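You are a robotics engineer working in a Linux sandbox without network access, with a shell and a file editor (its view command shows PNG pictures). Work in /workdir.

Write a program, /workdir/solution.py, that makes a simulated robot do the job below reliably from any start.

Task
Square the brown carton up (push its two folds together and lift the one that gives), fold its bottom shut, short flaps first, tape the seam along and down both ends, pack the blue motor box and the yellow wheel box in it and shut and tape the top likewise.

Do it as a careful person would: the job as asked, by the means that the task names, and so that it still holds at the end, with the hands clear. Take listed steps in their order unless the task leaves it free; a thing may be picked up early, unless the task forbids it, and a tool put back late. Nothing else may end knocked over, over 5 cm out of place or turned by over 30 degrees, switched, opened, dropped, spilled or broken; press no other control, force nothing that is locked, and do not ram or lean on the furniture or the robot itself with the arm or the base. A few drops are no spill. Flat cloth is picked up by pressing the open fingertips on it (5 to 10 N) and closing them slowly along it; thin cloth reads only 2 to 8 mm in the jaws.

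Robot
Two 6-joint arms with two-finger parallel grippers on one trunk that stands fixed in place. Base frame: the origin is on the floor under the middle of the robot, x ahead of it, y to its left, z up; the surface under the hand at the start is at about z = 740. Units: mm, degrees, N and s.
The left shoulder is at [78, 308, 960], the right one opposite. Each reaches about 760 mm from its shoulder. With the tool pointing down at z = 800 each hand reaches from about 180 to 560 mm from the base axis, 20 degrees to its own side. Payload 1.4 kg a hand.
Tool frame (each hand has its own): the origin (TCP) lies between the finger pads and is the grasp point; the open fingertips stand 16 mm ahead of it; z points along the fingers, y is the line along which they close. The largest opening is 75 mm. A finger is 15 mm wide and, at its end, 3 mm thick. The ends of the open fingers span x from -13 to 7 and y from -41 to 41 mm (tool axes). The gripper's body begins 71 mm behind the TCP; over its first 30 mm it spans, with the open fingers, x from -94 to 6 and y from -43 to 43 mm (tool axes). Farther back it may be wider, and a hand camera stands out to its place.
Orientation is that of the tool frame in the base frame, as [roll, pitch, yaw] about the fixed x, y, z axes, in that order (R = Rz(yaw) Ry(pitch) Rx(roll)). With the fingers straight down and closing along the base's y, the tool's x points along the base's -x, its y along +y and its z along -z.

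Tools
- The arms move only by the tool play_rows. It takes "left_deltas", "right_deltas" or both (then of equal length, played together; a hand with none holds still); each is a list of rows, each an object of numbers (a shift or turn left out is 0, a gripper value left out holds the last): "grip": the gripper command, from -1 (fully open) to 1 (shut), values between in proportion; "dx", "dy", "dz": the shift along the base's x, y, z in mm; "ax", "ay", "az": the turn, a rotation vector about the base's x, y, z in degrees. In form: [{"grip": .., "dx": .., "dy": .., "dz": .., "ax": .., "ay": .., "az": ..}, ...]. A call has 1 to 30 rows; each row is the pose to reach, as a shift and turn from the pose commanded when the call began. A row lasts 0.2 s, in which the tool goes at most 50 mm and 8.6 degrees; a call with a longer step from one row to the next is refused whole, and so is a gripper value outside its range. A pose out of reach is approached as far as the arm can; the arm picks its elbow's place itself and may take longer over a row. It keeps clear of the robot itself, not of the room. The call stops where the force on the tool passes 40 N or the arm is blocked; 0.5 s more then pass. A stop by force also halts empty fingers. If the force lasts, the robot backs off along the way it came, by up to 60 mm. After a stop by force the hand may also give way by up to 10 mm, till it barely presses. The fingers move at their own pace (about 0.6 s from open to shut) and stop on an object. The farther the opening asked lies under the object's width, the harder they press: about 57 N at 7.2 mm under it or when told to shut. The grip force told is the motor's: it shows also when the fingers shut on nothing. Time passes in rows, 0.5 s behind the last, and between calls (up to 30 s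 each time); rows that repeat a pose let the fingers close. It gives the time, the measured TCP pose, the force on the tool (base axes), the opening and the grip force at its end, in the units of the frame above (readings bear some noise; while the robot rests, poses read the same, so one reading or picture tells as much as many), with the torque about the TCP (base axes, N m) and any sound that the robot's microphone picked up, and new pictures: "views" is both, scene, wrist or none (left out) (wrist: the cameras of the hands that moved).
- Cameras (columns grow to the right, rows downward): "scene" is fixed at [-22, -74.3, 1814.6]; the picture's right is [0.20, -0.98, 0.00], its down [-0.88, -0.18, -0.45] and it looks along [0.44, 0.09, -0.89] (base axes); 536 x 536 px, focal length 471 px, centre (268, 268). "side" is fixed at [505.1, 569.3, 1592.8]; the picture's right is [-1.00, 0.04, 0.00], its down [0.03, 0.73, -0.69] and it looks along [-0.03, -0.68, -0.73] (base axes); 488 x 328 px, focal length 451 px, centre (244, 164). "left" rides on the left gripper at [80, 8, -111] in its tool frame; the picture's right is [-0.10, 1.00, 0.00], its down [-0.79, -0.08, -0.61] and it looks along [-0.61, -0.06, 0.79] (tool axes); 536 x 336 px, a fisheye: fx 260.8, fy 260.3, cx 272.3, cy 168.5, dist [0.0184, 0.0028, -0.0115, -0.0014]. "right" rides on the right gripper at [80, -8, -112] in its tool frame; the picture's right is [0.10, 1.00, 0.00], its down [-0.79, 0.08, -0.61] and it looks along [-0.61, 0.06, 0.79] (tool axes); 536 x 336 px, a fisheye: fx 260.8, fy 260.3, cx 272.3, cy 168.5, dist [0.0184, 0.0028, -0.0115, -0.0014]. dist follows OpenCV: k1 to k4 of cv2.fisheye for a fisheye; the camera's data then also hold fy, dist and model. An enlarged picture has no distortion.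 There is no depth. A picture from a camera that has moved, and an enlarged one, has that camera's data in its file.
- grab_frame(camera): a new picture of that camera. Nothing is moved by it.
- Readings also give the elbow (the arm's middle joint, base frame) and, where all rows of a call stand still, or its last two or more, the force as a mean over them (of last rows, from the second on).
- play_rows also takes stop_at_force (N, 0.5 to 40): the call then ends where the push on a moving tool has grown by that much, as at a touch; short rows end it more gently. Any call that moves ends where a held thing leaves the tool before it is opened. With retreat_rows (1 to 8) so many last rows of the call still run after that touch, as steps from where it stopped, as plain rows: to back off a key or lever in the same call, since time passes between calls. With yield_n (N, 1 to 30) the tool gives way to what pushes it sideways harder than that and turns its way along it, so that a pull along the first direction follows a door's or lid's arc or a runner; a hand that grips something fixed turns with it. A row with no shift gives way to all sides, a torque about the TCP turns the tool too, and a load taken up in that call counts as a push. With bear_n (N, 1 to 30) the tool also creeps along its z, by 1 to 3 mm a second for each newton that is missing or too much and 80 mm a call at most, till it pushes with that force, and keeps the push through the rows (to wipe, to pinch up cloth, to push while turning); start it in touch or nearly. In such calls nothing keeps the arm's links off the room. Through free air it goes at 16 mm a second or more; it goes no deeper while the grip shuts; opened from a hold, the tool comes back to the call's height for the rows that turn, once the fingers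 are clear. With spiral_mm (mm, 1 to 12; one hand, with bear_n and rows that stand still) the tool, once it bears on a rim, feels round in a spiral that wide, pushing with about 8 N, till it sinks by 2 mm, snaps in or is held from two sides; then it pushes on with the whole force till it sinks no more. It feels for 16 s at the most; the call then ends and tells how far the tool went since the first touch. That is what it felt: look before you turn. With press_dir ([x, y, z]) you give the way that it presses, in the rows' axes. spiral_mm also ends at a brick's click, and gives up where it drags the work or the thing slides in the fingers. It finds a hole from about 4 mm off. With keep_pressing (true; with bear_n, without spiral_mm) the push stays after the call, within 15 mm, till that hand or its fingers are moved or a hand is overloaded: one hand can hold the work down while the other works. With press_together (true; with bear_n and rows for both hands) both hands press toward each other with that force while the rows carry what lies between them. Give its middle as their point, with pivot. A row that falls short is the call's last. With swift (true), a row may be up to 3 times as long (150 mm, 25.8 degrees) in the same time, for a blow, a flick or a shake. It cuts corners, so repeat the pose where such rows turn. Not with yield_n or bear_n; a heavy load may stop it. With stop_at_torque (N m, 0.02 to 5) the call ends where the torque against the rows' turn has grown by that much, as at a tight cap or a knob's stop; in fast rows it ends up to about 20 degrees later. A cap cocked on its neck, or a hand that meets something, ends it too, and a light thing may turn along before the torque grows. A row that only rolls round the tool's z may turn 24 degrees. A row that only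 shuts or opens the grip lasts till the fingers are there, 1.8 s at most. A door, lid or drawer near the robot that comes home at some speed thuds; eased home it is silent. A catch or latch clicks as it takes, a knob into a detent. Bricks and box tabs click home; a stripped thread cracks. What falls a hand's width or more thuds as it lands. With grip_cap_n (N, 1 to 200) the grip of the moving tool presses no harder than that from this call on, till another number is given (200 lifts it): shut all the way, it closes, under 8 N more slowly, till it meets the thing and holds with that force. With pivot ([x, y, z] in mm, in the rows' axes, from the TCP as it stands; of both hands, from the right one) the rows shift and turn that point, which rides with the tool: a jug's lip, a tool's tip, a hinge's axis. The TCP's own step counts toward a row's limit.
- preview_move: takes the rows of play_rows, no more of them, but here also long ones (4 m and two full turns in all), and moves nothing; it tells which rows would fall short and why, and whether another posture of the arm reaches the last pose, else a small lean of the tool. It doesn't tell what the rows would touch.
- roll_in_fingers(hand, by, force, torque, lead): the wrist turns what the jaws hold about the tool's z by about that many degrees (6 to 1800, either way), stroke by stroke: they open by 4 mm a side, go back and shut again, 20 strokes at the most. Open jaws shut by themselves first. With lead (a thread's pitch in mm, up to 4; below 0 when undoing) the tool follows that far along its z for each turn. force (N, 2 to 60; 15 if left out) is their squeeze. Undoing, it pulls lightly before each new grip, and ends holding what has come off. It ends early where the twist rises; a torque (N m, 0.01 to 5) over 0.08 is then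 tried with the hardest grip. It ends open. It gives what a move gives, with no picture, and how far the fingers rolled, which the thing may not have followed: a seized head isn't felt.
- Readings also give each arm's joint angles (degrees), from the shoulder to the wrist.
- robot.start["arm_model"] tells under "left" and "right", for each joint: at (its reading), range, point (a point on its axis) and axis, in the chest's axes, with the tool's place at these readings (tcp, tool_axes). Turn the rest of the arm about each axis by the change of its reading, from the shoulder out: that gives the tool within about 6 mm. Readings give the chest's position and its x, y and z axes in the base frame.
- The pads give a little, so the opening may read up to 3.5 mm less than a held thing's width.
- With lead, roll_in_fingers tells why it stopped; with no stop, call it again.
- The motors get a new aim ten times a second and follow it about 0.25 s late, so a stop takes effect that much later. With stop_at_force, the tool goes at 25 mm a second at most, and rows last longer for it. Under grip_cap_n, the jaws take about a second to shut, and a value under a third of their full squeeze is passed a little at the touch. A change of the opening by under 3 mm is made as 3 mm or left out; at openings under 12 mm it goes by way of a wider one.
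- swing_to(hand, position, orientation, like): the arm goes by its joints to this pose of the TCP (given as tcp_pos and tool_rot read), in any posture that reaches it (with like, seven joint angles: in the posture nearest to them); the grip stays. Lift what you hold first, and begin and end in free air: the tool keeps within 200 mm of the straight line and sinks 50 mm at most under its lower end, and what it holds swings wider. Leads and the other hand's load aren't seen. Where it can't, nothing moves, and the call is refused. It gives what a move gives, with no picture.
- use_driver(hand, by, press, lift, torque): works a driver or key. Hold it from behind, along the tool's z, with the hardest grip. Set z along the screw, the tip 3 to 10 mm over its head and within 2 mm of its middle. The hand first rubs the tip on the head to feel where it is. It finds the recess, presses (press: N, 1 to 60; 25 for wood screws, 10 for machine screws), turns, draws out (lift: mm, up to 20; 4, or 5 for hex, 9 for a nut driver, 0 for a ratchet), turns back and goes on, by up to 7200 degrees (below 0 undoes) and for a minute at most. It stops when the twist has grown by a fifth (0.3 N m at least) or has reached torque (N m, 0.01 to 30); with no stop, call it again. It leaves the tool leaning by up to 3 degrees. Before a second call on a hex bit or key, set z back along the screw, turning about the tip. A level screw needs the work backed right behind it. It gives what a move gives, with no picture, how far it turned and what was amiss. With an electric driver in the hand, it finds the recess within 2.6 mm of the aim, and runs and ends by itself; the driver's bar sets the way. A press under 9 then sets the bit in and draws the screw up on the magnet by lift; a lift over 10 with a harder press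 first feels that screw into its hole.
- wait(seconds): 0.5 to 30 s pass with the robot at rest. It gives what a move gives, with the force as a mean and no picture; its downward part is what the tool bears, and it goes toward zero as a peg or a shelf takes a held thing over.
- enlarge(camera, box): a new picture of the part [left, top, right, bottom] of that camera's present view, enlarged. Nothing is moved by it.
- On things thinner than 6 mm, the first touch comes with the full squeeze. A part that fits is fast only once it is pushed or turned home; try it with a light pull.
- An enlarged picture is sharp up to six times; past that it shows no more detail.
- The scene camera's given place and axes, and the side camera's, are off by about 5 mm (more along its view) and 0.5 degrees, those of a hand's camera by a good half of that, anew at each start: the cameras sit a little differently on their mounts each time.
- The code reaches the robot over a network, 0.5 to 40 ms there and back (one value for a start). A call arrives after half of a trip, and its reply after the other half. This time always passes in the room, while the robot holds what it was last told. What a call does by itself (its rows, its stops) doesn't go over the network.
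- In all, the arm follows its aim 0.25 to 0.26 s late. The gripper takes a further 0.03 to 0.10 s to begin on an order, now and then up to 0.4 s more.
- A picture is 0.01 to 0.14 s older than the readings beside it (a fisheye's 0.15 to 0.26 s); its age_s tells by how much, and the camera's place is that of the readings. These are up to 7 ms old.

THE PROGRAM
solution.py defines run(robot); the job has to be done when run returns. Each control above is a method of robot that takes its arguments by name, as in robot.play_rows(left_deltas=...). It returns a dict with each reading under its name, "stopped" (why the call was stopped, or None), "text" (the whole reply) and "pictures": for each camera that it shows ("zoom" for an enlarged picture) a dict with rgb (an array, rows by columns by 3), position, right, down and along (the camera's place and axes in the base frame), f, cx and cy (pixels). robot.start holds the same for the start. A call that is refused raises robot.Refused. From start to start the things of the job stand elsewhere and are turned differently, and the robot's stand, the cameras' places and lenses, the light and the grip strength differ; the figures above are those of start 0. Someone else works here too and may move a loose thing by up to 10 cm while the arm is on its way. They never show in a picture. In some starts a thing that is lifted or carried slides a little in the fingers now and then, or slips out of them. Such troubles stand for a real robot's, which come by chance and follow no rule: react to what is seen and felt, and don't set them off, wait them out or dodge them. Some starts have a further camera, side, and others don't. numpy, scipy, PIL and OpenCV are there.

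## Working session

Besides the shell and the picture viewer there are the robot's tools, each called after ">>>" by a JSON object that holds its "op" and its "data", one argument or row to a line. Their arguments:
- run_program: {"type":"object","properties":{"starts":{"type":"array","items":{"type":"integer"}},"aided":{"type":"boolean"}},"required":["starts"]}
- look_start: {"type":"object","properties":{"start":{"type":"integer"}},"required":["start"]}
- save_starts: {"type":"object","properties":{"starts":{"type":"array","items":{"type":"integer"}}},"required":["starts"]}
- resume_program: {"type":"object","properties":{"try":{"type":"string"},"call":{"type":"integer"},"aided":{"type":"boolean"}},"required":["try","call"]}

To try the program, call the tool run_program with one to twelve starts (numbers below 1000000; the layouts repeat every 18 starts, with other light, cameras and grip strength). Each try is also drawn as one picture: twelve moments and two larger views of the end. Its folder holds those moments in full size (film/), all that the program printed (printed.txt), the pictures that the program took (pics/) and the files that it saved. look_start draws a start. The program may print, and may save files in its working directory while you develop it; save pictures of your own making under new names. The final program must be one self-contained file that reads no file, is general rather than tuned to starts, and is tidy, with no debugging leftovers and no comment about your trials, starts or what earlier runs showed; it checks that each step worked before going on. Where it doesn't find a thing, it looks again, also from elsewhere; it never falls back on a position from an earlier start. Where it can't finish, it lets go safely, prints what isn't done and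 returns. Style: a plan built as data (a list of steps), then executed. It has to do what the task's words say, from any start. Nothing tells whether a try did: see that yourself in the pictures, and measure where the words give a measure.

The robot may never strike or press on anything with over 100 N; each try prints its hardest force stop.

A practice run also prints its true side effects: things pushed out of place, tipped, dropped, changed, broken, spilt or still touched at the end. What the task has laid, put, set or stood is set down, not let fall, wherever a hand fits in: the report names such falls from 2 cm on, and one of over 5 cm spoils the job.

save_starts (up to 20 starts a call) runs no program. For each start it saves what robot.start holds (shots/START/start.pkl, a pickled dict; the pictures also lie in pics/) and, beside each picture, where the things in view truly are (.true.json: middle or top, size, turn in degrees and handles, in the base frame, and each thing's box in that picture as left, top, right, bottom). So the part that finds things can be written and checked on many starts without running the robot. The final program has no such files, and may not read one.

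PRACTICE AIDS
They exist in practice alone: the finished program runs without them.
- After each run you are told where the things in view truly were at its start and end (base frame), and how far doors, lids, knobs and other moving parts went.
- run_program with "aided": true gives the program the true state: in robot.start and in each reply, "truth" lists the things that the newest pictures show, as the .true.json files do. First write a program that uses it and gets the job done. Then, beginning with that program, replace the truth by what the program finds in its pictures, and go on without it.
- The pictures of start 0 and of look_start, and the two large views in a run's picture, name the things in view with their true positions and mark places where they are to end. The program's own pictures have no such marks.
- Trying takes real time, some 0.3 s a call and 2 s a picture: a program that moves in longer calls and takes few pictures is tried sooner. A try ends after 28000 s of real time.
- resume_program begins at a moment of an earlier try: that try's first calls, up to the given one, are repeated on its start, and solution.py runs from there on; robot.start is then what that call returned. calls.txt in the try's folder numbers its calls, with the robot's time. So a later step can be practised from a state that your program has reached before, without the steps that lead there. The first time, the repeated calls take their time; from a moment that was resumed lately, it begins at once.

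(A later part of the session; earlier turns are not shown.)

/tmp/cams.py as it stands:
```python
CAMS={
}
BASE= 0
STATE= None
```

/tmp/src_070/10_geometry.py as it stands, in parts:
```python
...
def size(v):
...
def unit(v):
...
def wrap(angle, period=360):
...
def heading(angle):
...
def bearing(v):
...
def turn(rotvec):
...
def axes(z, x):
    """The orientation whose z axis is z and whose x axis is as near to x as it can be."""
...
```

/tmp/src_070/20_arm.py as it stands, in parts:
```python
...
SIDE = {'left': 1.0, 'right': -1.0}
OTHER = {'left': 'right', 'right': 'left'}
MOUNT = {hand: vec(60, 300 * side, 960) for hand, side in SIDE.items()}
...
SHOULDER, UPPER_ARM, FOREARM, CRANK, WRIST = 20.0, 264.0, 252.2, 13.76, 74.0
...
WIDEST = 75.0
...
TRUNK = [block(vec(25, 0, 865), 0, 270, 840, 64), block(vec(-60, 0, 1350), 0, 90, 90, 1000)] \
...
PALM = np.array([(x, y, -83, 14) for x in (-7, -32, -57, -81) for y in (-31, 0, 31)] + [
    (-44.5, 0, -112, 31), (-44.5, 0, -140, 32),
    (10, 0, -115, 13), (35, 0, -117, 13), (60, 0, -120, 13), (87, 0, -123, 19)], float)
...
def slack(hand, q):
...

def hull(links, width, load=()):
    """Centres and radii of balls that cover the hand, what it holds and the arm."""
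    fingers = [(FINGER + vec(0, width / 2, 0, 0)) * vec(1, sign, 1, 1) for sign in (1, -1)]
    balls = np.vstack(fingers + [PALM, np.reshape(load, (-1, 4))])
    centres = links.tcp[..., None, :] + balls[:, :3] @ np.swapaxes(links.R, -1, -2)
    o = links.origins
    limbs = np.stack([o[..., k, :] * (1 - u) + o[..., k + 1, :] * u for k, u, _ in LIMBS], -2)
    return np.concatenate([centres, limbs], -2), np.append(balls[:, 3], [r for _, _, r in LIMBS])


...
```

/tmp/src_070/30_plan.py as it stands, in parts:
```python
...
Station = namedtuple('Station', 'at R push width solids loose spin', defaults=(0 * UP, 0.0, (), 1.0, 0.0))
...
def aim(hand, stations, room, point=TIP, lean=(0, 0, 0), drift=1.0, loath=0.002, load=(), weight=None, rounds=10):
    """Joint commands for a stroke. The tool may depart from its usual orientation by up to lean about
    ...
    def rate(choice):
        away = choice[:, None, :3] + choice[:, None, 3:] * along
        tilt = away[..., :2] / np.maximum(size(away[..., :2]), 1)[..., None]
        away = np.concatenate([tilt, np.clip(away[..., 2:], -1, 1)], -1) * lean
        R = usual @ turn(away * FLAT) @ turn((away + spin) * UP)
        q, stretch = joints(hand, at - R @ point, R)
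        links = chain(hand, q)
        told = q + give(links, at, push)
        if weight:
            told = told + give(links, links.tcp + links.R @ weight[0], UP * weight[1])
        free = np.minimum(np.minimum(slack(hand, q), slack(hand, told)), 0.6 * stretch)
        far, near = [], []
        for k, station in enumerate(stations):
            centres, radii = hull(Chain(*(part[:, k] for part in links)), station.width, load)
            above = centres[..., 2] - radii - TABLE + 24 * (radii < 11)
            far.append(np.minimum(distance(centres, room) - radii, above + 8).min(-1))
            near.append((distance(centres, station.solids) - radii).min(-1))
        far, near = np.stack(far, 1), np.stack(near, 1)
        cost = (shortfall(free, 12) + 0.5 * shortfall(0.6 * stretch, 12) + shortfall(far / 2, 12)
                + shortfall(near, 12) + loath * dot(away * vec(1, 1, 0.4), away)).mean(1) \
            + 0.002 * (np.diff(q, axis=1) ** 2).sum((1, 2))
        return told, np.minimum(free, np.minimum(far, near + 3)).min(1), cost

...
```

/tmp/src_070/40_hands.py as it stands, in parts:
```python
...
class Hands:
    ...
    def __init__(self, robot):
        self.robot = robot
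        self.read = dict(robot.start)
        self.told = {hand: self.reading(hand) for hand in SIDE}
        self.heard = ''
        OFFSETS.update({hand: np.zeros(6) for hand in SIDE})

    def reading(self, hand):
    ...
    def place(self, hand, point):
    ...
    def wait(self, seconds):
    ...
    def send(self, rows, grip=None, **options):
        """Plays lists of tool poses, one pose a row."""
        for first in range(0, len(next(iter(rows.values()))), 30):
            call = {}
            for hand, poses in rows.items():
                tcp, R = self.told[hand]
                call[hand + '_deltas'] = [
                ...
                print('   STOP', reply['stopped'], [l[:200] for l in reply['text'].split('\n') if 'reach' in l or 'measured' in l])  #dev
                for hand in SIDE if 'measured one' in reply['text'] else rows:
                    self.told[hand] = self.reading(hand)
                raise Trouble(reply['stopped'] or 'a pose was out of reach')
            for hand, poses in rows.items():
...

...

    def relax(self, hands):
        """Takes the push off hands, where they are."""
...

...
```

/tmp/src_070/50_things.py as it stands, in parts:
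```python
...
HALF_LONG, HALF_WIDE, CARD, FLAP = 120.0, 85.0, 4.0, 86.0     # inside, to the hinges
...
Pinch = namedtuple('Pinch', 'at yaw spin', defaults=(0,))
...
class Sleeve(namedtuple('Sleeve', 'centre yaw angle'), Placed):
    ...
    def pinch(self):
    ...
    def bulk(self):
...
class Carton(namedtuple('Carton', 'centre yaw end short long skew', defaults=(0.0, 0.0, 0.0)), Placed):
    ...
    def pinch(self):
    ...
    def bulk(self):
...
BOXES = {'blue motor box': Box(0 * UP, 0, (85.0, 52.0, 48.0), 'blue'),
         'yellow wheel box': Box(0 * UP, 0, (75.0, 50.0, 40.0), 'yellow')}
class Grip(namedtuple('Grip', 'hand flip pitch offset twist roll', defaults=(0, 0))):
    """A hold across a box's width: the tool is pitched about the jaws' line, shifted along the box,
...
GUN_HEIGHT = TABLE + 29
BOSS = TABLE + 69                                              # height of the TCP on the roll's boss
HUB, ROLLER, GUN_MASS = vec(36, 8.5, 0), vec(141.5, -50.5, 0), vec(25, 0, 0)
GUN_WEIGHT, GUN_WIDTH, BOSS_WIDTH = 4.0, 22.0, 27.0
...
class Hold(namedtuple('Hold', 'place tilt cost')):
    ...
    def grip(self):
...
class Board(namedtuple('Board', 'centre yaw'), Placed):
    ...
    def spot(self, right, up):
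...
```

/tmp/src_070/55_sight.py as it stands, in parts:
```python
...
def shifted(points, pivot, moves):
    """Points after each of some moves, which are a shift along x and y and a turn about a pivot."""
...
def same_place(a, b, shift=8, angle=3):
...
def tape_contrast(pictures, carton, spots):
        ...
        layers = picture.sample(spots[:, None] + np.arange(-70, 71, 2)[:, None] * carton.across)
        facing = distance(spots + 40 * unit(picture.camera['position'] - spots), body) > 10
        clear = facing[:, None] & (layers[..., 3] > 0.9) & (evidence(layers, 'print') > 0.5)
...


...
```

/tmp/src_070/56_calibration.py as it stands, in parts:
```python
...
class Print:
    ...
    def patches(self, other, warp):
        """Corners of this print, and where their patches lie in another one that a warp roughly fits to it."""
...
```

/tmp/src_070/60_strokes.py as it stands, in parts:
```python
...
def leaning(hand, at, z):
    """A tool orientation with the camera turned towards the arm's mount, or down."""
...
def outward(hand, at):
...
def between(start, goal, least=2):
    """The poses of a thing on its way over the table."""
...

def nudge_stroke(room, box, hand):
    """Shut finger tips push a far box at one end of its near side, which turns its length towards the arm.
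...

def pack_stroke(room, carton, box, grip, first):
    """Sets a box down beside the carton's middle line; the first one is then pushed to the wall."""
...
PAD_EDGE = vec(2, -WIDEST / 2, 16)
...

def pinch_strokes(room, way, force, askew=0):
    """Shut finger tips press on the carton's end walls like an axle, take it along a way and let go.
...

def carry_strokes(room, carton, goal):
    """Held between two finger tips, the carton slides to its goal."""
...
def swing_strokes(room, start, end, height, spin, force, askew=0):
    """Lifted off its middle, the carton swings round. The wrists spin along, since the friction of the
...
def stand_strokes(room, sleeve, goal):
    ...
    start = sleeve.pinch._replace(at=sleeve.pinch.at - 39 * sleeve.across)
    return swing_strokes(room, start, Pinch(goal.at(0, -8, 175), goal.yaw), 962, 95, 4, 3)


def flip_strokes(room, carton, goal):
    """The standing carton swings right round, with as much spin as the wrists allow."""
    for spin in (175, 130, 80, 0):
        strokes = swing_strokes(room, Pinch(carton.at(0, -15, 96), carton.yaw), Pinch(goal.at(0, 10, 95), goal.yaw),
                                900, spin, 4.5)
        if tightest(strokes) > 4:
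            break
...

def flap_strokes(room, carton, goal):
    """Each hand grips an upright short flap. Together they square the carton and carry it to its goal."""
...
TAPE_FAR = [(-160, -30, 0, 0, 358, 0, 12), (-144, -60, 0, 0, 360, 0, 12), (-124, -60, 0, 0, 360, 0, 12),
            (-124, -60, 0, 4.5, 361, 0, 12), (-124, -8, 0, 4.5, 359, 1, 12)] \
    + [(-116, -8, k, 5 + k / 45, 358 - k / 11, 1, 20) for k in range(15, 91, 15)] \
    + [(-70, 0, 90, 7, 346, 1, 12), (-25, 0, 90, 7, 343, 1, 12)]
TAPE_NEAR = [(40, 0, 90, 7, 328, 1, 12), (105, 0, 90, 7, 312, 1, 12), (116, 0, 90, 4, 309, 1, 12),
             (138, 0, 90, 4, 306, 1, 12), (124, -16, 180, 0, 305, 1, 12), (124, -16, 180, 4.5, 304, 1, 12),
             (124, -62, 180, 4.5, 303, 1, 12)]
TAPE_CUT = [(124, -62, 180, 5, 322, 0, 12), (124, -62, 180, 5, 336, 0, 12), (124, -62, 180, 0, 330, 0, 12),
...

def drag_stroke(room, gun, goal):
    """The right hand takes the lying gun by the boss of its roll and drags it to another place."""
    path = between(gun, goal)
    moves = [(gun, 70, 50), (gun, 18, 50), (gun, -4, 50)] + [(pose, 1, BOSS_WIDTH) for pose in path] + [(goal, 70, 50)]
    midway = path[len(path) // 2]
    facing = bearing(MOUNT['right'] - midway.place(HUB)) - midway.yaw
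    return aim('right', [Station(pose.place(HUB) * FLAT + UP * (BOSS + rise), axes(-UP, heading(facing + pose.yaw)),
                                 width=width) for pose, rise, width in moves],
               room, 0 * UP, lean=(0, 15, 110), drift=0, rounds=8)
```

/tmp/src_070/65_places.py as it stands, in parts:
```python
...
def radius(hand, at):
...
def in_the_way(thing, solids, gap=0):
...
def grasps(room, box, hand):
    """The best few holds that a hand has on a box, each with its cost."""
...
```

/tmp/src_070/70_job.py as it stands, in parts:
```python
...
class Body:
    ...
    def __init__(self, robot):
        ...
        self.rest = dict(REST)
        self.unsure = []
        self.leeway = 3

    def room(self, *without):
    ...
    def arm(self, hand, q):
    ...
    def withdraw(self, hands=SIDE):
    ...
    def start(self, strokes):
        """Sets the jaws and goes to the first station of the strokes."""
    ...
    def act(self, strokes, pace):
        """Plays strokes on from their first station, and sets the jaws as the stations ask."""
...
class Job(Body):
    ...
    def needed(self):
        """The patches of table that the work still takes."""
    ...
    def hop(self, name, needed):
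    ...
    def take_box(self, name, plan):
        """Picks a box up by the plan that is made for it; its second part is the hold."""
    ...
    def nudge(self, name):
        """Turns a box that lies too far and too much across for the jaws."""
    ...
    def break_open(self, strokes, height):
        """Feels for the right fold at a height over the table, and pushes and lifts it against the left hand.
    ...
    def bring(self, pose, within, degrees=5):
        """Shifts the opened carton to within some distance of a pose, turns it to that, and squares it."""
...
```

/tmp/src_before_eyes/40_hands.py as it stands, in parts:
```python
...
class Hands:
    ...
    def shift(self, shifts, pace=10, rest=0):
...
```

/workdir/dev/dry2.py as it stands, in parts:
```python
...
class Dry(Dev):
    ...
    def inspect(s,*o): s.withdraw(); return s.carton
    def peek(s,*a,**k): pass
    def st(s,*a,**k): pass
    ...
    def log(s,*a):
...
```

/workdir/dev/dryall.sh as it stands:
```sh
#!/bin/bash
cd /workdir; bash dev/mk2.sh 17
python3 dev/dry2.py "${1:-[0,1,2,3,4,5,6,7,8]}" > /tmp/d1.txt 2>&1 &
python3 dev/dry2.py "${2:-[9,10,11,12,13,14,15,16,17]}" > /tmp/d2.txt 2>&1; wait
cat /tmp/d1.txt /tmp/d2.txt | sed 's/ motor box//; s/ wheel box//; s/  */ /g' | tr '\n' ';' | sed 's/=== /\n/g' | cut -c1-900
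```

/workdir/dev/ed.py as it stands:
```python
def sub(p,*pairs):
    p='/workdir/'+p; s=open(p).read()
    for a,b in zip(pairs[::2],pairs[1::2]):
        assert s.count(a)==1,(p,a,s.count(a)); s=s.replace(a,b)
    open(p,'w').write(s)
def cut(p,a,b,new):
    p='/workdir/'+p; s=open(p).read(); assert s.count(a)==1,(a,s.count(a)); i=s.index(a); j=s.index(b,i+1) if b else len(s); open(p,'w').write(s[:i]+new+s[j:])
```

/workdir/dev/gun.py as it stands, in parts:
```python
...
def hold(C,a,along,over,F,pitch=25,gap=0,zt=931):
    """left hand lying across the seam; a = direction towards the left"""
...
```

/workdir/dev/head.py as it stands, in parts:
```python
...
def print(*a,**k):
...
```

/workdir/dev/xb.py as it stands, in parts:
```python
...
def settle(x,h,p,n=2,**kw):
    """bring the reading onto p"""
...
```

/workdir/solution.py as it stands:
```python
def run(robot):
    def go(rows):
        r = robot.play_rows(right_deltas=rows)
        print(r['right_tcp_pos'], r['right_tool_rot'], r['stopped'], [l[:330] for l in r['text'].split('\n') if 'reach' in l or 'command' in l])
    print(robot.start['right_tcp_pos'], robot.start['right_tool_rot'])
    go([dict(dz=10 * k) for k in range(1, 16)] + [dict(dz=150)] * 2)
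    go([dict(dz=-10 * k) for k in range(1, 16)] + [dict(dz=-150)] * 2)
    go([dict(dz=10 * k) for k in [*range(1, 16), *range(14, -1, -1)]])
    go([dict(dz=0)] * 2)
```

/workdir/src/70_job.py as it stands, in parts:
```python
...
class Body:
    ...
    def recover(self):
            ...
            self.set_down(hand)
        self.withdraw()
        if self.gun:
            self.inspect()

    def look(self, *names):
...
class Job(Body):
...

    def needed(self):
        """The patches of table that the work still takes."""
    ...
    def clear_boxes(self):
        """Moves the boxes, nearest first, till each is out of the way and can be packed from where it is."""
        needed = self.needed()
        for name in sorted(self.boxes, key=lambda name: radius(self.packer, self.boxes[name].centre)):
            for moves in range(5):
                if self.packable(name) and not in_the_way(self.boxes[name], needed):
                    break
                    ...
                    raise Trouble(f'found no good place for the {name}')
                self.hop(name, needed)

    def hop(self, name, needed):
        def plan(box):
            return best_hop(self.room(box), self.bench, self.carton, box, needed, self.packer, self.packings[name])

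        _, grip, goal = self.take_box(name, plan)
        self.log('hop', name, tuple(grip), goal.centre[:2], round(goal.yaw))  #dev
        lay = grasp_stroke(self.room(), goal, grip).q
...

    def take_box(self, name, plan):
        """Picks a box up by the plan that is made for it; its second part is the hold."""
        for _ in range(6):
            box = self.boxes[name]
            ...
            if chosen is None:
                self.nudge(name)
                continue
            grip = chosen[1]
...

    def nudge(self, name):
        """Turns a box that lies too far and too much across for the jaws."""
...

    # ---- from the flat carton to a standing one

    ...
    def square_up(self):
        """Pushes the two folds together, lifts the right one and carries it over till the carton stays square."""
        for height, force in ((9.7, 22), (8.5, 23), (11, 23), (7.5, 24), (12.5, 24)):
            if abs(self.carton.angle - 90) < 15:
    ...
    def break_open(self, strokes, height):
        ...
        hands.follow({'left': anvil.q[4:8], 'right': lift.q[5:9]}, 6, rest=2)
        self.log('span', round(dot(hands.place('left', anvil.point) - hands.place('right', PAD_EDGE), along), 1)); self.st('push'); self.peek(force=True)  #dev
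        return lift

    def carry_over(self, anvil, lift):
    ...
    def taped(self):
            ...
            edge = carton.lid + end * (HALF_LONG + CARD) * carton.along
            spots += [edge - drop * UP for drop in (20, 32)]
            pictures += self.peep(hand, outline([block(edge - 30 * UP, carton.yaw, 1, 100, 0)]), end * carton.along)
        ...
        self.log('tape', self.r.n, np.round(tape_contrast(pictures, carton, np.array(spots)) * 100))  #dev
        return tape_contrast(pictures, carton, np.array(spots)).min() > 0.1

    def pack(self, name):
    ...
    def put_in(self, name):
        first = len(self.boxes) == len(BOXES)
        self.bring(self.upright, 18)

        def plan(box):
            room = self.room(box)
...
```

```bash
cd /workdir; cat > /tmp/e1.py <<'E'
exec(open('/workdir/dev/ed.py').read())
S='src/60_strokes.py'; J='src/70_job.py'
# 1 tape
sub(S,"(-124, -60, 0, 4.5, 361, 0, 12), (-124, -8, 0, 4.5, 359, 1, 12)]","(-124, -60, 0, 6.5, 361, 0, 12), (-124, -8, 0, 6.5, 359, 1, 12)]",
 "(-116, -8, k, 5 + k / 45, 358 - k / 11, 1, 20)","(-116, -8, k, 6.5, 358 - k / 11, 1, 20)",
 "(124, -16, 180, 4.5, 304, 1, 12)","(124, -16, 180, 5, 304, 1, 12)","(124, -62, 180, 4.5, 303, 1, 12)","(124, -62, 180, 5, 303, 1, 12)")
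sub('src/55_sight.py',"body) > 10","body) > 16")
sub(J,"for drop in (20, 32)","for drop in (22, 33)",".min() > 0.1\n",".min() > 0.07\n")
# 2 spin for each hand
cut(S,"def pinch_strokes","def carry_strokes",'''def pinch_stroke(room, hand, way, force, askew, share):
    first, last, side = way[0], way[-1], SIDE[hand]
    moves = [(first, 40, 45, 0), (first, 0, 18, 0), (first, 0, 0, 0), *((pinch, 0, 0, force) for pinch in way),
             (last, 0, 0, 0), (last, 0, 20, 0), (last, 30, 50, 0)]

    def station(pinch, rise, gap, push):
        out = side * heading(pinch.yaw)
        return Station(pinch.at + (rise - side * askew) * UP + (HALF_LONG + CARD + 2 + gap) * out,
                       axes(-out, heading(pinch.yaw + 90)), -push * out, spin=-side * share * pinch.spin)

    return aim(hand, [station(*move) for move in moves], room, lean=(16, 16, 120), drift=vec(1, 1, not last.spin),
               rounds=14)


def pinch_strokes(room, way, force, askew=0):
    """Shut finger tips press on the carton's end walls like an axle, take it along a way and let go. Each spins
    as much of the way's spin as its wrist allows. With the left one lower and the right one higher by askew,
    they also press a lying carton towards square."""
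    def best(hand):
        strokes = []
        for share in (1, 0.75, 0.45, 0) if way[-1].spin else (0,):
            strokes.append(pinch_stroke(room, hand, way, force, askew, share))
            if strokes[-1].margin > 4:
                break
        return max(strokes, key=lambda stroke: stroke.margin)

    return {hand: best(hand) for hand in SIDE}


''')
sub(S,"962, 95, 4, 3)","962, 95, 4, 2)")
cut(S,"def flip_strokes","def flap_strokes",'''def flip_strokes(room, carton, goal):
    """The standing carton swings right round."""
    return swing_strokes(room, Pinch(carton.at(0, -15, 96), carton.yaw), Pinch(goal.at(0, 10, 95), goal.yaw), 900, 175, 4.5)


''')
# 3 drag
cut(S,"def drag_stroke",None,'''def drag_stroke(room, gun, goal):
    """The right hand takes the lying gun by the low boss of its roll, with both finger tips at one height,
    and drags it to another place."""
    path = between(gun, goal)
    moves = [(gun, 70, 50), (gun, 18, 50), (gun, -4, 50)] + [(pose, 1, BOSS_WIDTH) for pose in path] + [(goal, 70, 50)]
    midway = path[len(path) // 2]
    facing = bearing(MOUNT['right'] - midway.place(HUB)) - midway.yaw

    def stroke(swing, pitch):
        return aim('right', [Station(pose.place(HUB) * FLAT + UP * (BOSS + rise),
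                                     axes(-UP, heading(facing + swing + pose.yaw)) @ turn(vec(0, pitch, 0)), width=width)
                             for pose, rise, width in moves], room, vec(1.5 - 0.35 * pitch, 0, 16))

    options = [(stroke(swing, pitch), 0.0003 * swing ** 2 + 0.03 * pitch ** 2)
               for swing in range(-108, 109, 27) for pitch in (0, -8, 8, -15, 15)]
    return min(options, key=lambda option: option[0].cost + option[1])[0]


''')
sub('src/50_things.py',"BOSS = TABLE + 69                                              # height of the TCP on the roll's boss",
 "BOSS = TABLE + 53                                              # height of the finger tips on the roll's boss")
# 4 hand against its own upper arm
sub('src/20_arm.py',"def hull(links",'''def huddle(links):
    """How far the hand keeps from its own upper arm."""
    shoulder, elbow = links.origins[..., 1:2, :], links.origins[..., 2:3, :]
    balls, upper = links.tcp[..., None, :] + PALM[:, :3] @ np.swapaxes(links.R, -1, -2) - shoulder, unit(elbow - shoulder)
    return (size(balls - np.clip(dot(balls, upper), 0, UPPER_ARM)[..., None] * upper) - PALM[:, 3]).min(-1) - 40


def hull(links''')
sub('src/30_plan.py',"free = np.minimum(np.minimum(slack(hand, q), slack(hand, told)), 0.6 * stretch)","free = np.min([slack(hand, q), slack(hand, told), 0.6 * stretch, huddle(links)], 0)")
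# 6 resync
H='src/40_hands.py'
sub(H,"        self.heard = ''\n","        self.adrift = False                                # whether a pose out of reach has blurred what is told\n        self.heard = ''\n",
"                for hand in SIDE if 'measured one' in reply['text'] else rows:\n                    self.told[hand] = self.reading(hand)\n",
"                self.adrift = 'measured one' not in reply['text']\n                self.told.update({hand: self.reading(hand) for hand in (rows if self.adrift else SIDE)})\n",
"    def relax(self",'''    def settle(self):
        """In free air the hands are where they are told to be."""
        if self.adrift:
            self.wait(1)
            self.told, self.adrift = {hand: self.reading(hand) for hand in SIDE}, False

    def relax(self''')
sub(J,"        self.withdraw()\n        if self.gun:\n","        self.withdraw()\n        self.hands.settle()\n        if self.gun:\n")
# 7 missed fold
sub(J,"((9.7, 22), (8.5, 23), (11, 23), (7.5, 24), (12.5, 24))","((9.3, 22), (8, 23), (6.8, 23), (10.5, 24), (5.8, 24))",
"""        self.log('span', round(dot(hands.place('left', anvil.point) - hands.place('right', PAD_EDGE), along), 1)); self.st('push'); self.peek(force=True)  #dev
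        return lift
""","""        span = dot(hands.place('left', anvil.point) - hands.place('right', PAD_EDGE), along)
        self.log('span', round(span, 1)); self.st('push'); self.peek(force=True)  #dev
        return lift if span > 350 else None
""")
# 5 tug
cut(S,"def nudge_stroke","def pack_stroke",'''def tug_stroke(room, box, grip):
    """The jaws take a far box by its near end, however crooked, turn its length towards the arm and draw it
    nearer. Gives the stroke and the box as it then lies."""
    out = outward(grip.hand, box.centre)
    goal = box._replace(centre=box.centre - 45 * out, yaw=box.yaw - np.clip(wrap(box.yaw - bearing(out), 180), -30, 30))
    stations = []
    for pose, back, rise, width in ((box, 45, 40, WIDEST), (box, 30, 8, WIDEST), (box, 0, 0, WIDEST), (box, 0, 3, 0),
                                    (goal, 0, 3, 0), (goal, 30, 8, WIDEST), (goal, 45, 50, WIDEST)):
        tcp, R = grip.pose(pose)
        stations.append(Station(tcp - R[:, 2] * back + UP * rise, R, width=width, solids=pose.bulk() if width else ()))
    return aim(grip.hand, stations, room, 0 * UP), goal


def nudge_stroke(room, box, hand):
    """Shut finger tips push a far box at one end of its near side, which turns its length towards the arm.
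    Gives the stroke and the box as it then lies."""
    skew = wrap(box.yaw - bearing(box.centre - MOUNT[hand]), 180)
    box = box._replace(yaw=bearing(box.centre - MOUNT[hand]) + skew)
    way, pivot = np.sign(skew), box.centre - 40 * box.along
    poses = [box._replace(centre=pivot + 40 * heading(yaw), yaw=yaw) for yaw in box.yaw - way * np.linspace(0, 24, 4)]
    stations = []
    for pose, gap, rise in ((box, 40, 50), (box, 15, 0), *((pose, 0, 0) for pose in poses), (poses[-1], 25, 40)):
        at = pose.at(box.lengths[0] / 2 - 9, -way * (box.lengths[1] / 2 + 4 + gap), 24 + rise)
        R = leaning(hand, at, mix(-UP, outward(hand, at), 45))
        stations.append(Station(at, R, way * pose.across * (gap == 0), 0, pose.bulk()))
    return aim(hand, stations, room, lean=(30, 30, 110)), poses[-1]


def fetch_strokes(room, box):
    """For a box that cannot be lifted where it lies: a tug, or else a nudge. Also gives the box as it then lies."""
    grips = [Grip(hand, flip, pitch, -24 * np.sign(pitch), twist, roll) for hand in SIDE for flip in (0, 180)
             for pitch in (-63, -54, -45, -30, 30, 45, 54, 63) for twist in (-28, -14, 0, 14, 28) for roll in (-20, 0, 20)]
    tugs = [(grip.cost, grip.hand, *tug_stroke(room, box, grip)) for grip in grips]
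    options = [tug for tug in tugs if tug[2].margin > 4] or [(0, hand, *nudge_stroke(room, box, hand)) for hand in SIDE]
    _, hand, stroke, goal = min(options, key=lambda option: option[0] + option[2].cost)
    return {hand: stroke}, goal


''')
cut(J,"    def nudge(self","    # ---- from the flat",'''    def fetch(self, name):
        """Brings a box that lies too far and too much across for the jaws a little nearer, or turns it."""
        for _ in range(3):
            box = self.boxes[name]
            strokes, goal = fetch_strokes(self.room(box), box)
            hand, = strokes
            self.withdraw([OTHER[hand]])
            self.start(strokes)
            self.boxes[name] = self.spot(name, box, hand)
            if same_place(self.boxes[name], box, 3, 4):
                self.log('fetch', name, hand, strokes[hand].widths[0], goal.centre[:2], round(goal.yaw))  #dev
                self.act(strokes, 7)
                self.boxes[name] = self.spot(name, goal, hand)
                return

''')
sub(J,"self.hop(name, needed)\n\n    def hop(self, name, needed):\n","self.hop(name)\n\n    def hop(self, name):\n",
"box, needed, self.packer","box, self.needed, self.packer",
"self.take_box(name, plan)\n        self.log('hop'","self.take_box(name, plan, self.fetch)\n        self.log('hop'",
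"self.take_box(name, plan)\n        self.log('pack'","self.take_box(name, plan, self.hop)\n        self.log('pack'",
'''    def take_box(self, name, plan):
        """Picks a box up by the plan that is made for it; its second part is the hold."""
        for _ in range(6):''','''    def take_box(self, name, plan, shift):
        """Picks a box up by the plan that is made for it, whose second part is the hold. While there is no
        such plan, the box is shifted."""
        for _ in range(7):''',"                self.nudge(name)\n","                shift(name)\n",
"        needed = self.needed()\n","        self.needed = self.patches()\n","not in_the_way(self.boxes[name], needed)","not in_the_way(self.boxes[name], self.needed)",
"    def needed(self):","    def patches(self):",
"        self.bring(self.upright, 18)\n\n        def plan","        self.needed = self.patches()\n        self.bring(self.upright, 18)\n\n        def plan")
sub('dev/dry2.py',"'nudge'","'fetch'")
E
python3 /tmp/e1.py && cat > /tmp/r4.py <<'E'
exec(open('/workdir/dev/dv2.py').read())
for r,s in ((702,62),(690,90),(660,85),(730,40),(640,-70),(740,10)):
    box=BOXES['yellow wheel box']._replace(centre=(MOUNT['right']+r*heading(0))*FLAT,yaw=s)
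    for i in range(4):
        if grasps(TRUNK,box,'right'): print('  ok'); break
        t=time.time(); st,g=fetch_strokes(TRUNK,box); (h,k),=st.items()
        print(r,s,h,k.widths[0],round(k.margin),round(k.cost),'->',round(radius('right',g.centre)),round(wrap(g.yaw-bearing(g.centre-MOUNT['right']),180)),'%.1fs'%(time.time()-t)); box=g
E
python3 /tmp/r4.py
```

```text
702 62 right 75.0 5 53 -> 657 32 0.9s
  ok
690 90 right 0 13 4 -> 706 -66 1.0s
690 90 right 75.0 5 32 -> 661 -36 0.9s
  ok
660 85 right 75.0 10 16 -> 615 55 0.9s
  ok
730 40 right 75.0 5 41 -> 685 10 0.9s
  ok
640 -70 right 75.0 7 29 -> 595 -40 0.9s
  ok
740 10 right 75.0 5 39 -> 695 0 0.9s
  ok
```

```bash
cd /workdir; cat > /tmp/e2.py <<'E'
exec(open('/workdir/dev/ed.py').read())
J='src/70_job.py'
cut(J,"    def fetch(self","    # ---- from the flat",'''    def fetch(self, name):
        """Brings a box that lies too far and too much across for the jaws a little nearer, or turns it."""
        for seen in (False, True):
            box = self.boxes[name]
            strokes, goal = fetch_strokes(self.room(box) + self.carton.bulk() * isinstance(self.carton, Carton), box)
            hand, = strokes
            self.withdraw([OTHER[hand]])
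            self.start(strokes)
            if seen:
                self.log('fetch', name, hand, strokes[hand].widths[0], goal.centre[:2], round(goal.yaw))  #dev
                self.act(strokes, 7)
            self.boxes[name] = self.spot(name, goal if seen else box, hand)

''')
sub(J,"        self.unsure = []\n        self.leeway","        self.unsure = []                                   # where things may stand that are not found yet\n        self.needed = []                                   # the patches of table that the work still takes\n        self.leeway")
E
python3 /tmp/e2.py; bash dev/dryall.sh '[16,4,11]' '[14,5,17]'
```

```text
start 16; 2 packer [393, 43]; 2 W [ 480. -100.] 136 -38 O [495. -55.] 75 right [ 472. -108.]; 3 hop blue ('right', 180, -59, 0, 0, 0) [ 275. -675.] -60; 3 fetch yellow left 75.0 [654. 98.] -59; 3 hop yellow ('left', 180, -54, 0, 0, 0) [441. -27.] 36; 3 hop yellow ('right', 180, -9, 0, 0, 0) [ 25. -575.] -97; TROUBLE 5 square the carton up the carton does not stay square ;dry 54 s, robot 276 s;
start 4; 2 packer [18, 40]; 2 W [ 336. -208.] 119 -80 O [336. 32.] 91 left [336. -64.]; 3 hop yellow ('left', 180, 0, 0, 0, 0) [300. 300.] 0; 6 margins {'l': (12, 28), 'r': (0, 59)}; 7 margins {'l': (0, 57), 'r': (2, 28)}; 8 couple_strokes; 9 beside margin 11; 10 couple_strokes; 11 pack blue ('left', 180, 0, -14, 0, 0); 11 margins {'l': (-1, 63)}; 12 pack yellow ('left', 180, 0, 0, 0, 0); 13 flap_strokes; 13 margins {'l': (11, 5), 'r': (2, 32)}; 14 couple_strokes; 15 beside margin 16;dry 88 s, robot 913 s;
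start 11; 2 packer [204, 32]; 2 W [468. -28.] 145 -38 O [483. 137.] 96 right [444. -52.]; 3 hop yellow ('right', 180, -27, 0, 0, 0) [ 225. -600.] -61; 3 hop blue ('right', 0, -27, 0, 0, 0) [ 150. -725.] 102; TROUBLE 5 square the carton up the carton does not stay square ;dry 67 s, robot 243 s;
start 14; 2 packer [212, 32]; 2 W [456. -64.] 137 -38 O [456. 86.] 100 right [456. -64.]; 3 hop blue ('right', 180, -9, 0, 0, 0) [ -50. -700.] -105; 3 hop yellow ('left', 0, -27, 0, 0, 0) [375. 25.] 226; 3 hop yellow ('right', 0, -18, 0, 0, 0) [ 200. -675.] 110; TROUBLE 5 square the carton up the carton does not stay square ;dry 81 s, robot 281 s;
start 5; 2 packer [286, 41]; 2 W [468. -52.] 139 -38 O [438. -52.] 75 right [452. -68.]; 3 fetch yellow right 75.0 [ 650. -157.] -137; 3 hop yellow ('right', 0, -45, 0, 0, 0) [ 150. -725.] 102; 3 hop blue ('left', 0, -54, 0, 0, 0) [ 460. -113.] 185; 3 hop blue ('right', 0, -18, 0, 0, 0) [ 300. -700.] 121; TROUBLE 5 square the carton up the carton does not stay square ;dry 74 s, robot 273 s;
start 17; 2 packer [30, 50]; 2 W [432. -64.] 140 -80 O [357. 71.] 95 left [384. -24.]; 3 hop yellow ('left', 180, -27, 0, 14, 0) [475. 425.] 17; 7 margins {'l': (2, 31), 'r': (2, 28)}; 8 couple_strokes; 9 beside margin 20; 10 couple_strokes; 11 pack blue ('left', 0, 0, -14, 0, 0); 11 margins {'l': (-2, 78)}; 12 pack yellow ('left', 180, 0, 0, 0, 0); 13 flap_strokes; 13 margins {'l': (13, 3), 'r': (2, 27)}; 14 couple_strokes; 15 beside margin 17;dry 75 s, robot 861 s;
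```

```bash
cd /workdir; python3 - <<'E'
exec(open('/workdir/dev/ed.py').read())
sub('dev/dry2.py',"    def peek(s","    def break_open(s,st,h): Job.break_open(s,st,h); return st['right']\n    def peek(s")
E
bash dev/dryall.sh '[16,11,3]' '[14,5,13]'
```

```text
start 16; 2 packer [393, 43]; 2 W [ 480. -100.] 136 -38 O [495. -55.] 75 right [ 472. -108.]; 3 hop blue ('right', 180, -59, 0, 0, 0) [ 275. -675.] -60; 3 fetch yellow left 75.0 [654. 98.] -59; 3 hop yellow ('left', 180, -54, 0, 0, 0) [441. -27.] 36; 3 hop yellow ('right', 180, -9, 0, 0, 0) [ 25. -575.] -97; 7 margins {'l': (0, 85), 'r': (2, 27)}; 8 couple_strokes; 9 beside margin 22; 10 couple_strokes; 11 pack blue ('right', 180, -8, 0, 0, 0); 12 pack yellow ('right', 180, -8, 0, 0, 0); 13 margins {'l': (10, 6), 'r': (2, 27)}; 14 couple_strokes; 15 beside margin 24;dry 92 s, robot 875 s;
start 11; 2 packer [204, 32]; 2 W [468. -28.] 145 -38 O [483. 137.] 96 right [444. -52.]; 3 hop yellow ('right', 180, -27, 0, 0, 0) [ 225. -600.] -61; 3 hop blue ('right', 0, -27, 0, 0, 0) [ 150. -725.] 102; 7 margins {'l': (1, 36), 'r': (2, 27)}; 8 couple_strokes; 9 beside margin 24; 10 couple_strokes; 11 pack blue ('right', 0, -8, 14, 0, 0); 11 margins {'r': (1, 141)}; 12 pack yellow ('right', 180, -8, 0, 0, 0); 13 flap_strokes; 13 margins {'l': (13, 3), 'r': (2, 28)}; 14 couple_strokes; 15 beside margin 24; 15 margins {'r': (-2, 23)};dry 106 s, robot 890 s;
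start 3; 2 packer [21, 54]; 2 W [ 396. -148.] 131 -80 O [351. 92.] 101 left [364. -44.]; 7 margins {'l': (0, 46), 'r': (2, 27)}; 8 couple_strokes; 9 beside margin 24; 10 couple_strokes; 11 pack blue ('left', 0, 0, -14, 0, 0); 11 margins {'l': (-1, 66)}; 12 pack yellow ('left', 180, 0, 0, 0, 0); 13 flap_strokes; 13 margins {'l': (12, 4), 'r': (2, 27)}; 14 couple_strokes; 15 beside margin 24;dry 81 s, robot 894 s;
start 14; 2 packer [212, 32]; 2 W [456. -64.] 137 -38 O [456. 86.] 100 right [456. -64.]; 3 hop blue ('right', 180, -9, 0, 0, 0) [ -50. -700.] -105; 3 hop yellow ('left', 0, -27, 0, 0, 0) [375. 25.] 226; 3 hop yellow ('right', 0, -18, 0, 0, 0) [ 200. -675.] 110; 7 margins {'l': (1, 37), 'r': (2, 27)}; 8 couple_strokes; 9 beside margin 12; 10 couple_strokes; 11 pack blue ('right', 180, -8, 0, 0, 0); 12 pack yellow ('right', 0, -8, 14, 0, 0); 12 margins {'r': (1, 87)}; 13 margins {'l': (12, 3), 'r': (2, 27)}; 14 couple_strokes; 15 beside margin 24;dry 126 s, robot 917 s;
start 5; 2 packer [286, 41]; 2 W [468. -52.] 139 -38 O [438. -52.] 75 right [452. -68.]; 3 fetch yellow right 75.0 [ 650. -157.] -137; 3 hop yellow ('right', 0, -45, 0, 0, 0) [ 150. -725.] 102; 3 hop blue ('left', 0, -54, 0, 0, 0) [ 460. -113.] 185; 3 hop blue ('right', 0, -18, 0, 0, 0) [ 300. -700.] 121; 7 margins {'l': (1, 38), 'r': (2, 26)}; 8 couple_strokes; 9 beside margin 12; 10 couple_strokes; 11 pack blue ('right', 0, -8, 0, 0, 0); 12 pack yellow ('right', 0, -8, 0, 0, 0); 13 flap_strokes; 13 margins {'l': (12, 3), 'r': (2, 27)}; 14 couple_strokes; 15 beside margin 24;dry 102 s, robot 900 s;
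start 13; 2 packer [25, 222]; 2 W [420. -88.] 137 -80 O [375. 62.] 94 left [372. -32.]; 3 hop yellow ('left', 180, -18, 0, 0, 0) [475. 375.] 10; 7 margins {'l': (2, 36), 'r': (2, 27)}; 8 couple_strokes; 9 beside margin 23; 10 couple_strokes; 11 pack blue ('left', 0, 0, -14, 0, 0); 11 margins {'l': (-2, 70)}; 12 pack yellow ('left', 180, 0, 0, 0, 0); 13 flap_strokes; 13 margins {'l': (12, 3), 'r': (2, 27)}; 14 couple_strokes; 15 beside margin 17;dry 78 s, robot 855 s;
```

```bash
cd /workdir; rm -rf /tmp/src_072; cp -r src /tmp/src_072; bash dev/mk2.sh 17; cat > dev/ov.sh <<'E'
#!/bin/bash
# overview of a batch
cd /workdir
for d in runs/$1*; do echo "== $(basename $d) $(tail -1 $d/log.txt | cut -c1-60)"; grep -h "Could not\|VISIONFAIL\|STOP\|CRASH\|GAVE\|fetch" $d/log.txt | cut -c1-150 | uniq -c | head -12; done
E
```

```text
(no output)
```

>>> {"op": "run_program", "data": {
  "starts": [39,40,41,47,50,53,55,60,62,67,69,70],
  "aided": true
}}

```text
start 39: the program ran to its end; ended at 1833 s after 865 calls; force stops 0; side effects: none; picture: runs/072_start39/film.png
truly, at the start (base frame, mm): brown carton middle [383.0, 92.0, 742.0], turned -109.0 degrees; blue motor box middle [518.0, 289.0, 764.0], turned 74.0 degrees; brown carton inside top [341.0, 107.0, 828.0], turned -109.0 degrees; yellow wheel box middle [270.0, 397.0, 760.0], turned 15.0 degrees; brown carton back bottom flap middle [239.0, -38.0, 752.0], turned to 0.0 degrees (shut 90.0, open 0.0); brown carton front bottom flap middle [294.0, 123.0, 742.0], turned to 0.0 degrees (shut 90.0, open 0.0); brown carton back wall middle [328.0, -68.0, 752.0], turned to 178.0 degrees (shut 90.0, open 0.0); brown carton left bottom flap middle [309.0, 155.0, 749.0], turned to 0.0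 degrees (shut 90.0, open 0.0); brown carton left wall middle [395.0, 126.0, 749.0], turned to 2.0 degrees (shut 90.0, open 0.0); brown carton back top flap middle [417.0, -99.0, 752.0], turned to 0.0 degrees (shut 90.0, open 0.0); brown carton front top flap middle [472.0, 62.0, 742.0], turned to 0.0 degrees (shut 90.0, open 0.0); brown carton left top flap middle [480.0, 96.0, 749.0], turned to 0.0 degrees (shut 90.0, open 0.0); leaflet middle [664.0, 1.0, 873.0], turned -88.0 degrees
truly, at the end (base frame, mm): brown carton middle [460.0, -80.0, 792.0], turned -50.0 degrees; blue motor box middle [430.0, -95.0, 770.0], turned 133.0 degrees; brown carton inside top [394.0, -136.0, 748.0], turned -50.0 degrees; yellow wheel box middle [377.0, -135.0, 766.0], turned -49.0 degrees; brown carton back top flap middle [365.0, -169.0, 843.0], turned to 90.2 degrees (shut 90.0, open 0.0); brown carton right top flap middle [446.0, -199.0, 839.0], turned to 90.0 degrees (shut 90.0, open 0.0); brown carton back wall middle [332.0, -197.0, 792.0], turned to 92.3 degrees (shut 90.0, open 0.0); brown carton left top flap middle [346.0, -77.0, 839.0], turned to 90.0 degrees (shut 90.0, open 0.0); brown carton left wall middle [317.0, -45.0, 792.0], turned to 87.7 degrees (shut 90.0, open 0.0); brown carton front top flap middle [427.0, -107.0, 843.0], turned to 90.3 degrees (shut 90.0, open 0.0); red tape gun middle [403.0, -370.0, 769.0], turned 22.0 degrees; brown carton right wall middle [475.0, -231.0, 792.0], turned to 87.7 degrees (shut 90.0, open 0.0)
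truly, parts that move: brown carton back bottom flap turns from 90 (shut) to 0 (open) degrees: 0 at the start, 0 to 90.3 on the way, 90 at the end; brown carton front bottom flap turns from 90 (shut) to 0 (open) degrees: 0 at the start, 0 to 90.4 on the way, 90 at the end; brown carton back wall turns from 90 (shut) to 0 (open) degrees: 178 at the start, 45 to 178 on the way, 92.3 at the end; brown carton left bottom flap turns from 90 (shut) to 0 (open) degrees: 0 at the start, 0 to 156.2 on the way, 89.7 at the end; brown carton left wall turns from 90 (shut) to 0 (open) degrees: 2 at the start, 2 to 135 on the way, 87.7 at the end; brown carton back top flap turns from 90 (shut) to 0 (open) degrees: 0 at the start, -0.3 to 90.3 on the way, 90.2 at the end; brown carton front top flap turns from 90 (shut) to 0 (open) degrees: 0 at the start, -1.1 to 90.3 on the way, 90.3 at the end; brown carton left top flap turns from 90 (shut) to 0 (open) degrees: 0 at the start, -0.9 to 115.3 on the way, 90 at the end
[865] end t=1833

start 40: the program ran to its end; ended at 2060 s after 948 calls; force stops 0; side effects: none; picture: runs/072_start40/film.png
truly, at the start (base frame, mm): brown carton middle [260.0, 2.0, 742.0], turned -67.0 degrees; blue motor box middle [407.0, 360.0, 764.0], turned -66.0 degrees; brown carton inside top [219.0, -15.0, 828.0], turned -67.0 degrees; yellow wheel box middle [312.0, 227.0, 760.0], turned -31.0 degrees; brown carton left wall middle [246.0, 34.0, 749.0], turned to 2.0 degrees (shut 90.0, open 0.0); brown carton left bottom flap middle [163.0, -1.0, 749.0], turned to 0.0 degrees (shut 90.0, open 0.0); brown carton front bottom flap middle [173.0, -35.0, 742.0], turned to 0.0 degrees (shut 90.0, open 0.0); brown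 carton left top flap middle [329.0, 70.0, 749.0], turned to 0.0 degrees (shut 90.0, open 0.0); brown carton front top flap middle [346.0, 39.0, 742.0], turned to 0.0 degrees (shut 90.0, open 0.0); brown carton back wall middle [327.0, -154.0, 752.0], turned to 178.0 degrees (shut 90.0, open 0.0); brown carton back bottom flap middle [240.0, -191.0, 752.0], turned to 0.0 degrees (shut 90.0, open 0.0); brown carton back top flap middle [413.0, -117.0, 752.0], turned to 0.0 degrees (shut 90.0, open 0.0); brown carton right wall middle [340.0, -187.0, 745.0], turned to 2.0 degrees (shut 90.0, open 0.0); brown carton right bottom flap middle [258.0, -222.0, 745.0], turned to -0.0 degrees (shut 90.0, open 0.0); leaflet middle [595.0, -90.0, 873.0], turned -88.0 degrees; red tape gun middle [371.0, -413.0, 769.0], turned 11.0 degrees
truly, at the end (base frame, mm): brown carton middle [432.0, -110.0, 792.0], turned -63.0 degrees; brown carton inside top [355.0, -149.0, 748.0], turned -63.0 degrees; yellow wheel box middle [333.0, -149.0, 766.0], turned -63.0 degrees; red tape gun middle [474.0, -485.0, 769.0], turned 28.0 degrees; brown carton left wall middle [301.0, -44.0, 792.0], turned to 87.9 degrees (shut 90.0, open 0.0); brown carton left top flap middle [322.0, -81.0, 839.0], turned to 90.0 degrees (shut 90.0, open 0.0); brown carton back wall middle [280.0, -194.0, 792.0], turned to 92.1 degrees (shut 90.0, open 0.0); brown carton right wall middle [412.0, -261.0, 792.0], turned to 87.9 degrees (shut 90.0, open 0.0); brown carton right top flap middle [391.0, -223.0, 837.0], turned to 92.6 degrees (shut 90.0, open 0.0); brown carton back top flap middle [319.0, -175.0, 843.0], turned to 90.3 degrees (shut 90.0, open 0.0); brown carton right bottom flap middle [391.0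, -223.0, 745.0], turned to 89.7 degrees (shut 90.0, open 0.0); brown carton back bottom flap middle [319.0, -175.0, 742.0], turned to 90.0 degrees (shut 90.0, open 0.0); brown carton front top flap middle [394.0, -130.0, 843.0], turned to 90.2 degrees (shut 90.0, open 0.0); brown carton left bottom flap middle [322.0, -81.0, 745.0], turned to 89.7 degrees (shut 90.0, open 0.0)
truly, parts that move: brown carton left wall turns from 90 (shut) to 0 (open) degrees: 2 at the start, 2 to 135.1 on the way, 87.9 at the end; brown carton left bottom flap turns from 90 (shut) to 0 (open) degrees: 0 at the start, 0 to 150.2 on the way, 89.7 at the end; brown carton front bottom flap turns from 90 (shut) to 0 (open) degrees: 0 at the start, -0.3 to 90.3 on the way, 90 at the end; brown carton left top flap turns from 90 (shut) to 0 (open) degrees: 0 at the start, -0.4 to 119.2 on the way, 90 at the end; brown carton front top flap turns from 90 (shut) to 0 (open) degrees: 0 at the start, -0.7 to 90.3 on the way, 90.2 at the end; brown carton back wall turns from 90 (shut) to 0 (open) degrees: 178 at the start, 45 to 178 on the way, 92.1 at the end; brown carton back bottom flap turns from 90 (shut) to 0 (open) degrees: 0 at the start, 0 to 90.4 on the way, 90 at the end; brown carton back top flap turns from 90 (shut) to 0 (open) degrees: 0 at the start, -1.9 to 90.4 on the way, 90.3 at the end
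GAVE UP in 15

start 41: the program ran to its end; ended at 1332 s after 629 calls; force stops 2, the hardest at 52 N; side effects: none; picture: runs/072_start41/film.png
truly, at the start (base frame, mm): brown carton middle [435.0, -173.0, 742.0], turned -135.0 degrees; blue motor box middle [675.0, 42.0, 764.0], turned 145.0 degrees; brown carton inside top [403.0, -142.0, 828.0], turned -135.0 degrees; yellow wheel box middle [694.0, -146.0, 760.0], turned -107.0 degrees; brown carton back wall middle [315.0, -293.0, 752.0], turned to 178.0 degrees (shut 90.0, open 0.0); brown carton back bottom flap middle [248.0, -227.0, 752.0], turned to 0.0 degrees (shut 90.0, open 0.0); brown carton back top flap middle [381.0, -360.0, 752.0], turned to 0.0 degrees (shut 90.0, open 0.0); brown carton right bottom flap middle [226.0, -255.0, 745.0], turned to -0.0 degrees (shut 90.0, open 0.0); brown carton left wall middle [460.0, -148.0, 749.0], turned to 2.0 degrees (shut 90.0, open 0.0); brown carton front bottom flap middle [369.0, -107.0, 742.0], turned to 0.0 degrees (shut 90.0, open 0.0); brown carton front top flap middle [501.0, -240.0, 742.0], turned to 0.0 degrees (shut 90.0, open 0.0); brown carton left bottom flap middle [396.0, -85.0, 749.0], turned to 0.0 degrees (shut 90.0, open 0.0); brown carton left top flap middle [523.0, -212.0, 749.0], turned to 0.0 degrees (shut 90.0, open 0.0); leaflet middle [586.0, -445.0, 873.0], turned -135.0 degrees; red tape gun middle [147.0, -495.0, 769.0], turned -35.0 degrees
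truly, at the end (base frame, mm): brown carton middle [546.0, 23.0, 792.0], turned -41.0 degrees; blue motor box middle [518.0, 8.0, 770.0], turned -41.0 degrees; brown carton inside top [489.0, -42.0, 748.0], turned -41.0 degrees; yellow wheel box middle [472.0, -47.0, 766.0], turned -42.0 degrees; red tape gun middle [134.0, -484.0, 769.0], turned -36.0 degrees; brown carton left wall middle [395.0, 38.0, 792.0], turned to 91.1 degrees (shut 90.0, open 0.0); brown carton left top flap middle [428.0, 9.0, 839.0], turned to 89.9 degrees (shut 90.0, open 0.0); leaflet middle [586.0, -445.0, 873.0], turned -135.0 degrees; brown carton back wall middle [429.0, -106.0, 792.0], turned to 88.9 degrees (shut 90.0, open 0.0); brown carton back top flap middle [458.0, -73.0, 843.0], turned to 90.2 degrees (shut 90.0, open 0.0); brown carton left bottom flap middle [428.0, 9.0, 745.0], turned to 89.7 degrees (shut 90.0, open 0.0); brown carton front top flap middle [518.0, -10.0, 843.0], turned to 90.2 degrees (shut 90.0, open 0.0); brown carton right top flap middle [548.0, -92.0, 835.0], turned to 95.9 degrees (shut 90.0, open 0.0)
truly, parts that move: brown carton back wall turns from 90 (shut) to 0 (open) degrees: 178 at the start, 45 to 178 on the way, 88.9 at the end; brown carton back bottom flap turns from 90 (shut) to 0 (open) degrees: 0 at the start, 0 to 90.3 on the way, 90 at the end; brown carton back top flap turns from 90 (shut) to 0 (open) degrees: 0 at the start, -0.8 to 90.4 on the way, 90.2 at the end; brown carton right bottom flap turns from 90 (shut) to 0 (open) degrees: -0 at the start, -0.1 to 154.9 on the way, 89.9 at the end; brown carton left wall turns from 90 (shut) to 0 (open) degrees: 2 at the start, 2 to 135 on the way, 91.1 at the end; brown carton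 front bottom flap turns from 90 (shut) to 0 (open) degrees: 0 at the start, 0 to 90.4 on the way, 90 at the end; brown carton front top flap turns from 90 (shut) to 0 (open) degrees: 0 at the start, 0 to 90.3 on the way, 90.2 at the end; brown carton left bottom flap turns from 90 (shut) to 0 (open) degrees: 0 at the start, -0.5 to 150.9 on the way, 89.7 at the end
[629] end t=1332

start 47: the program ran to its end; ended at 3403 s after 1745 calls; force stops 1, the hardest at 40 N; side effects: none; picture: runs/072_start47/film.png
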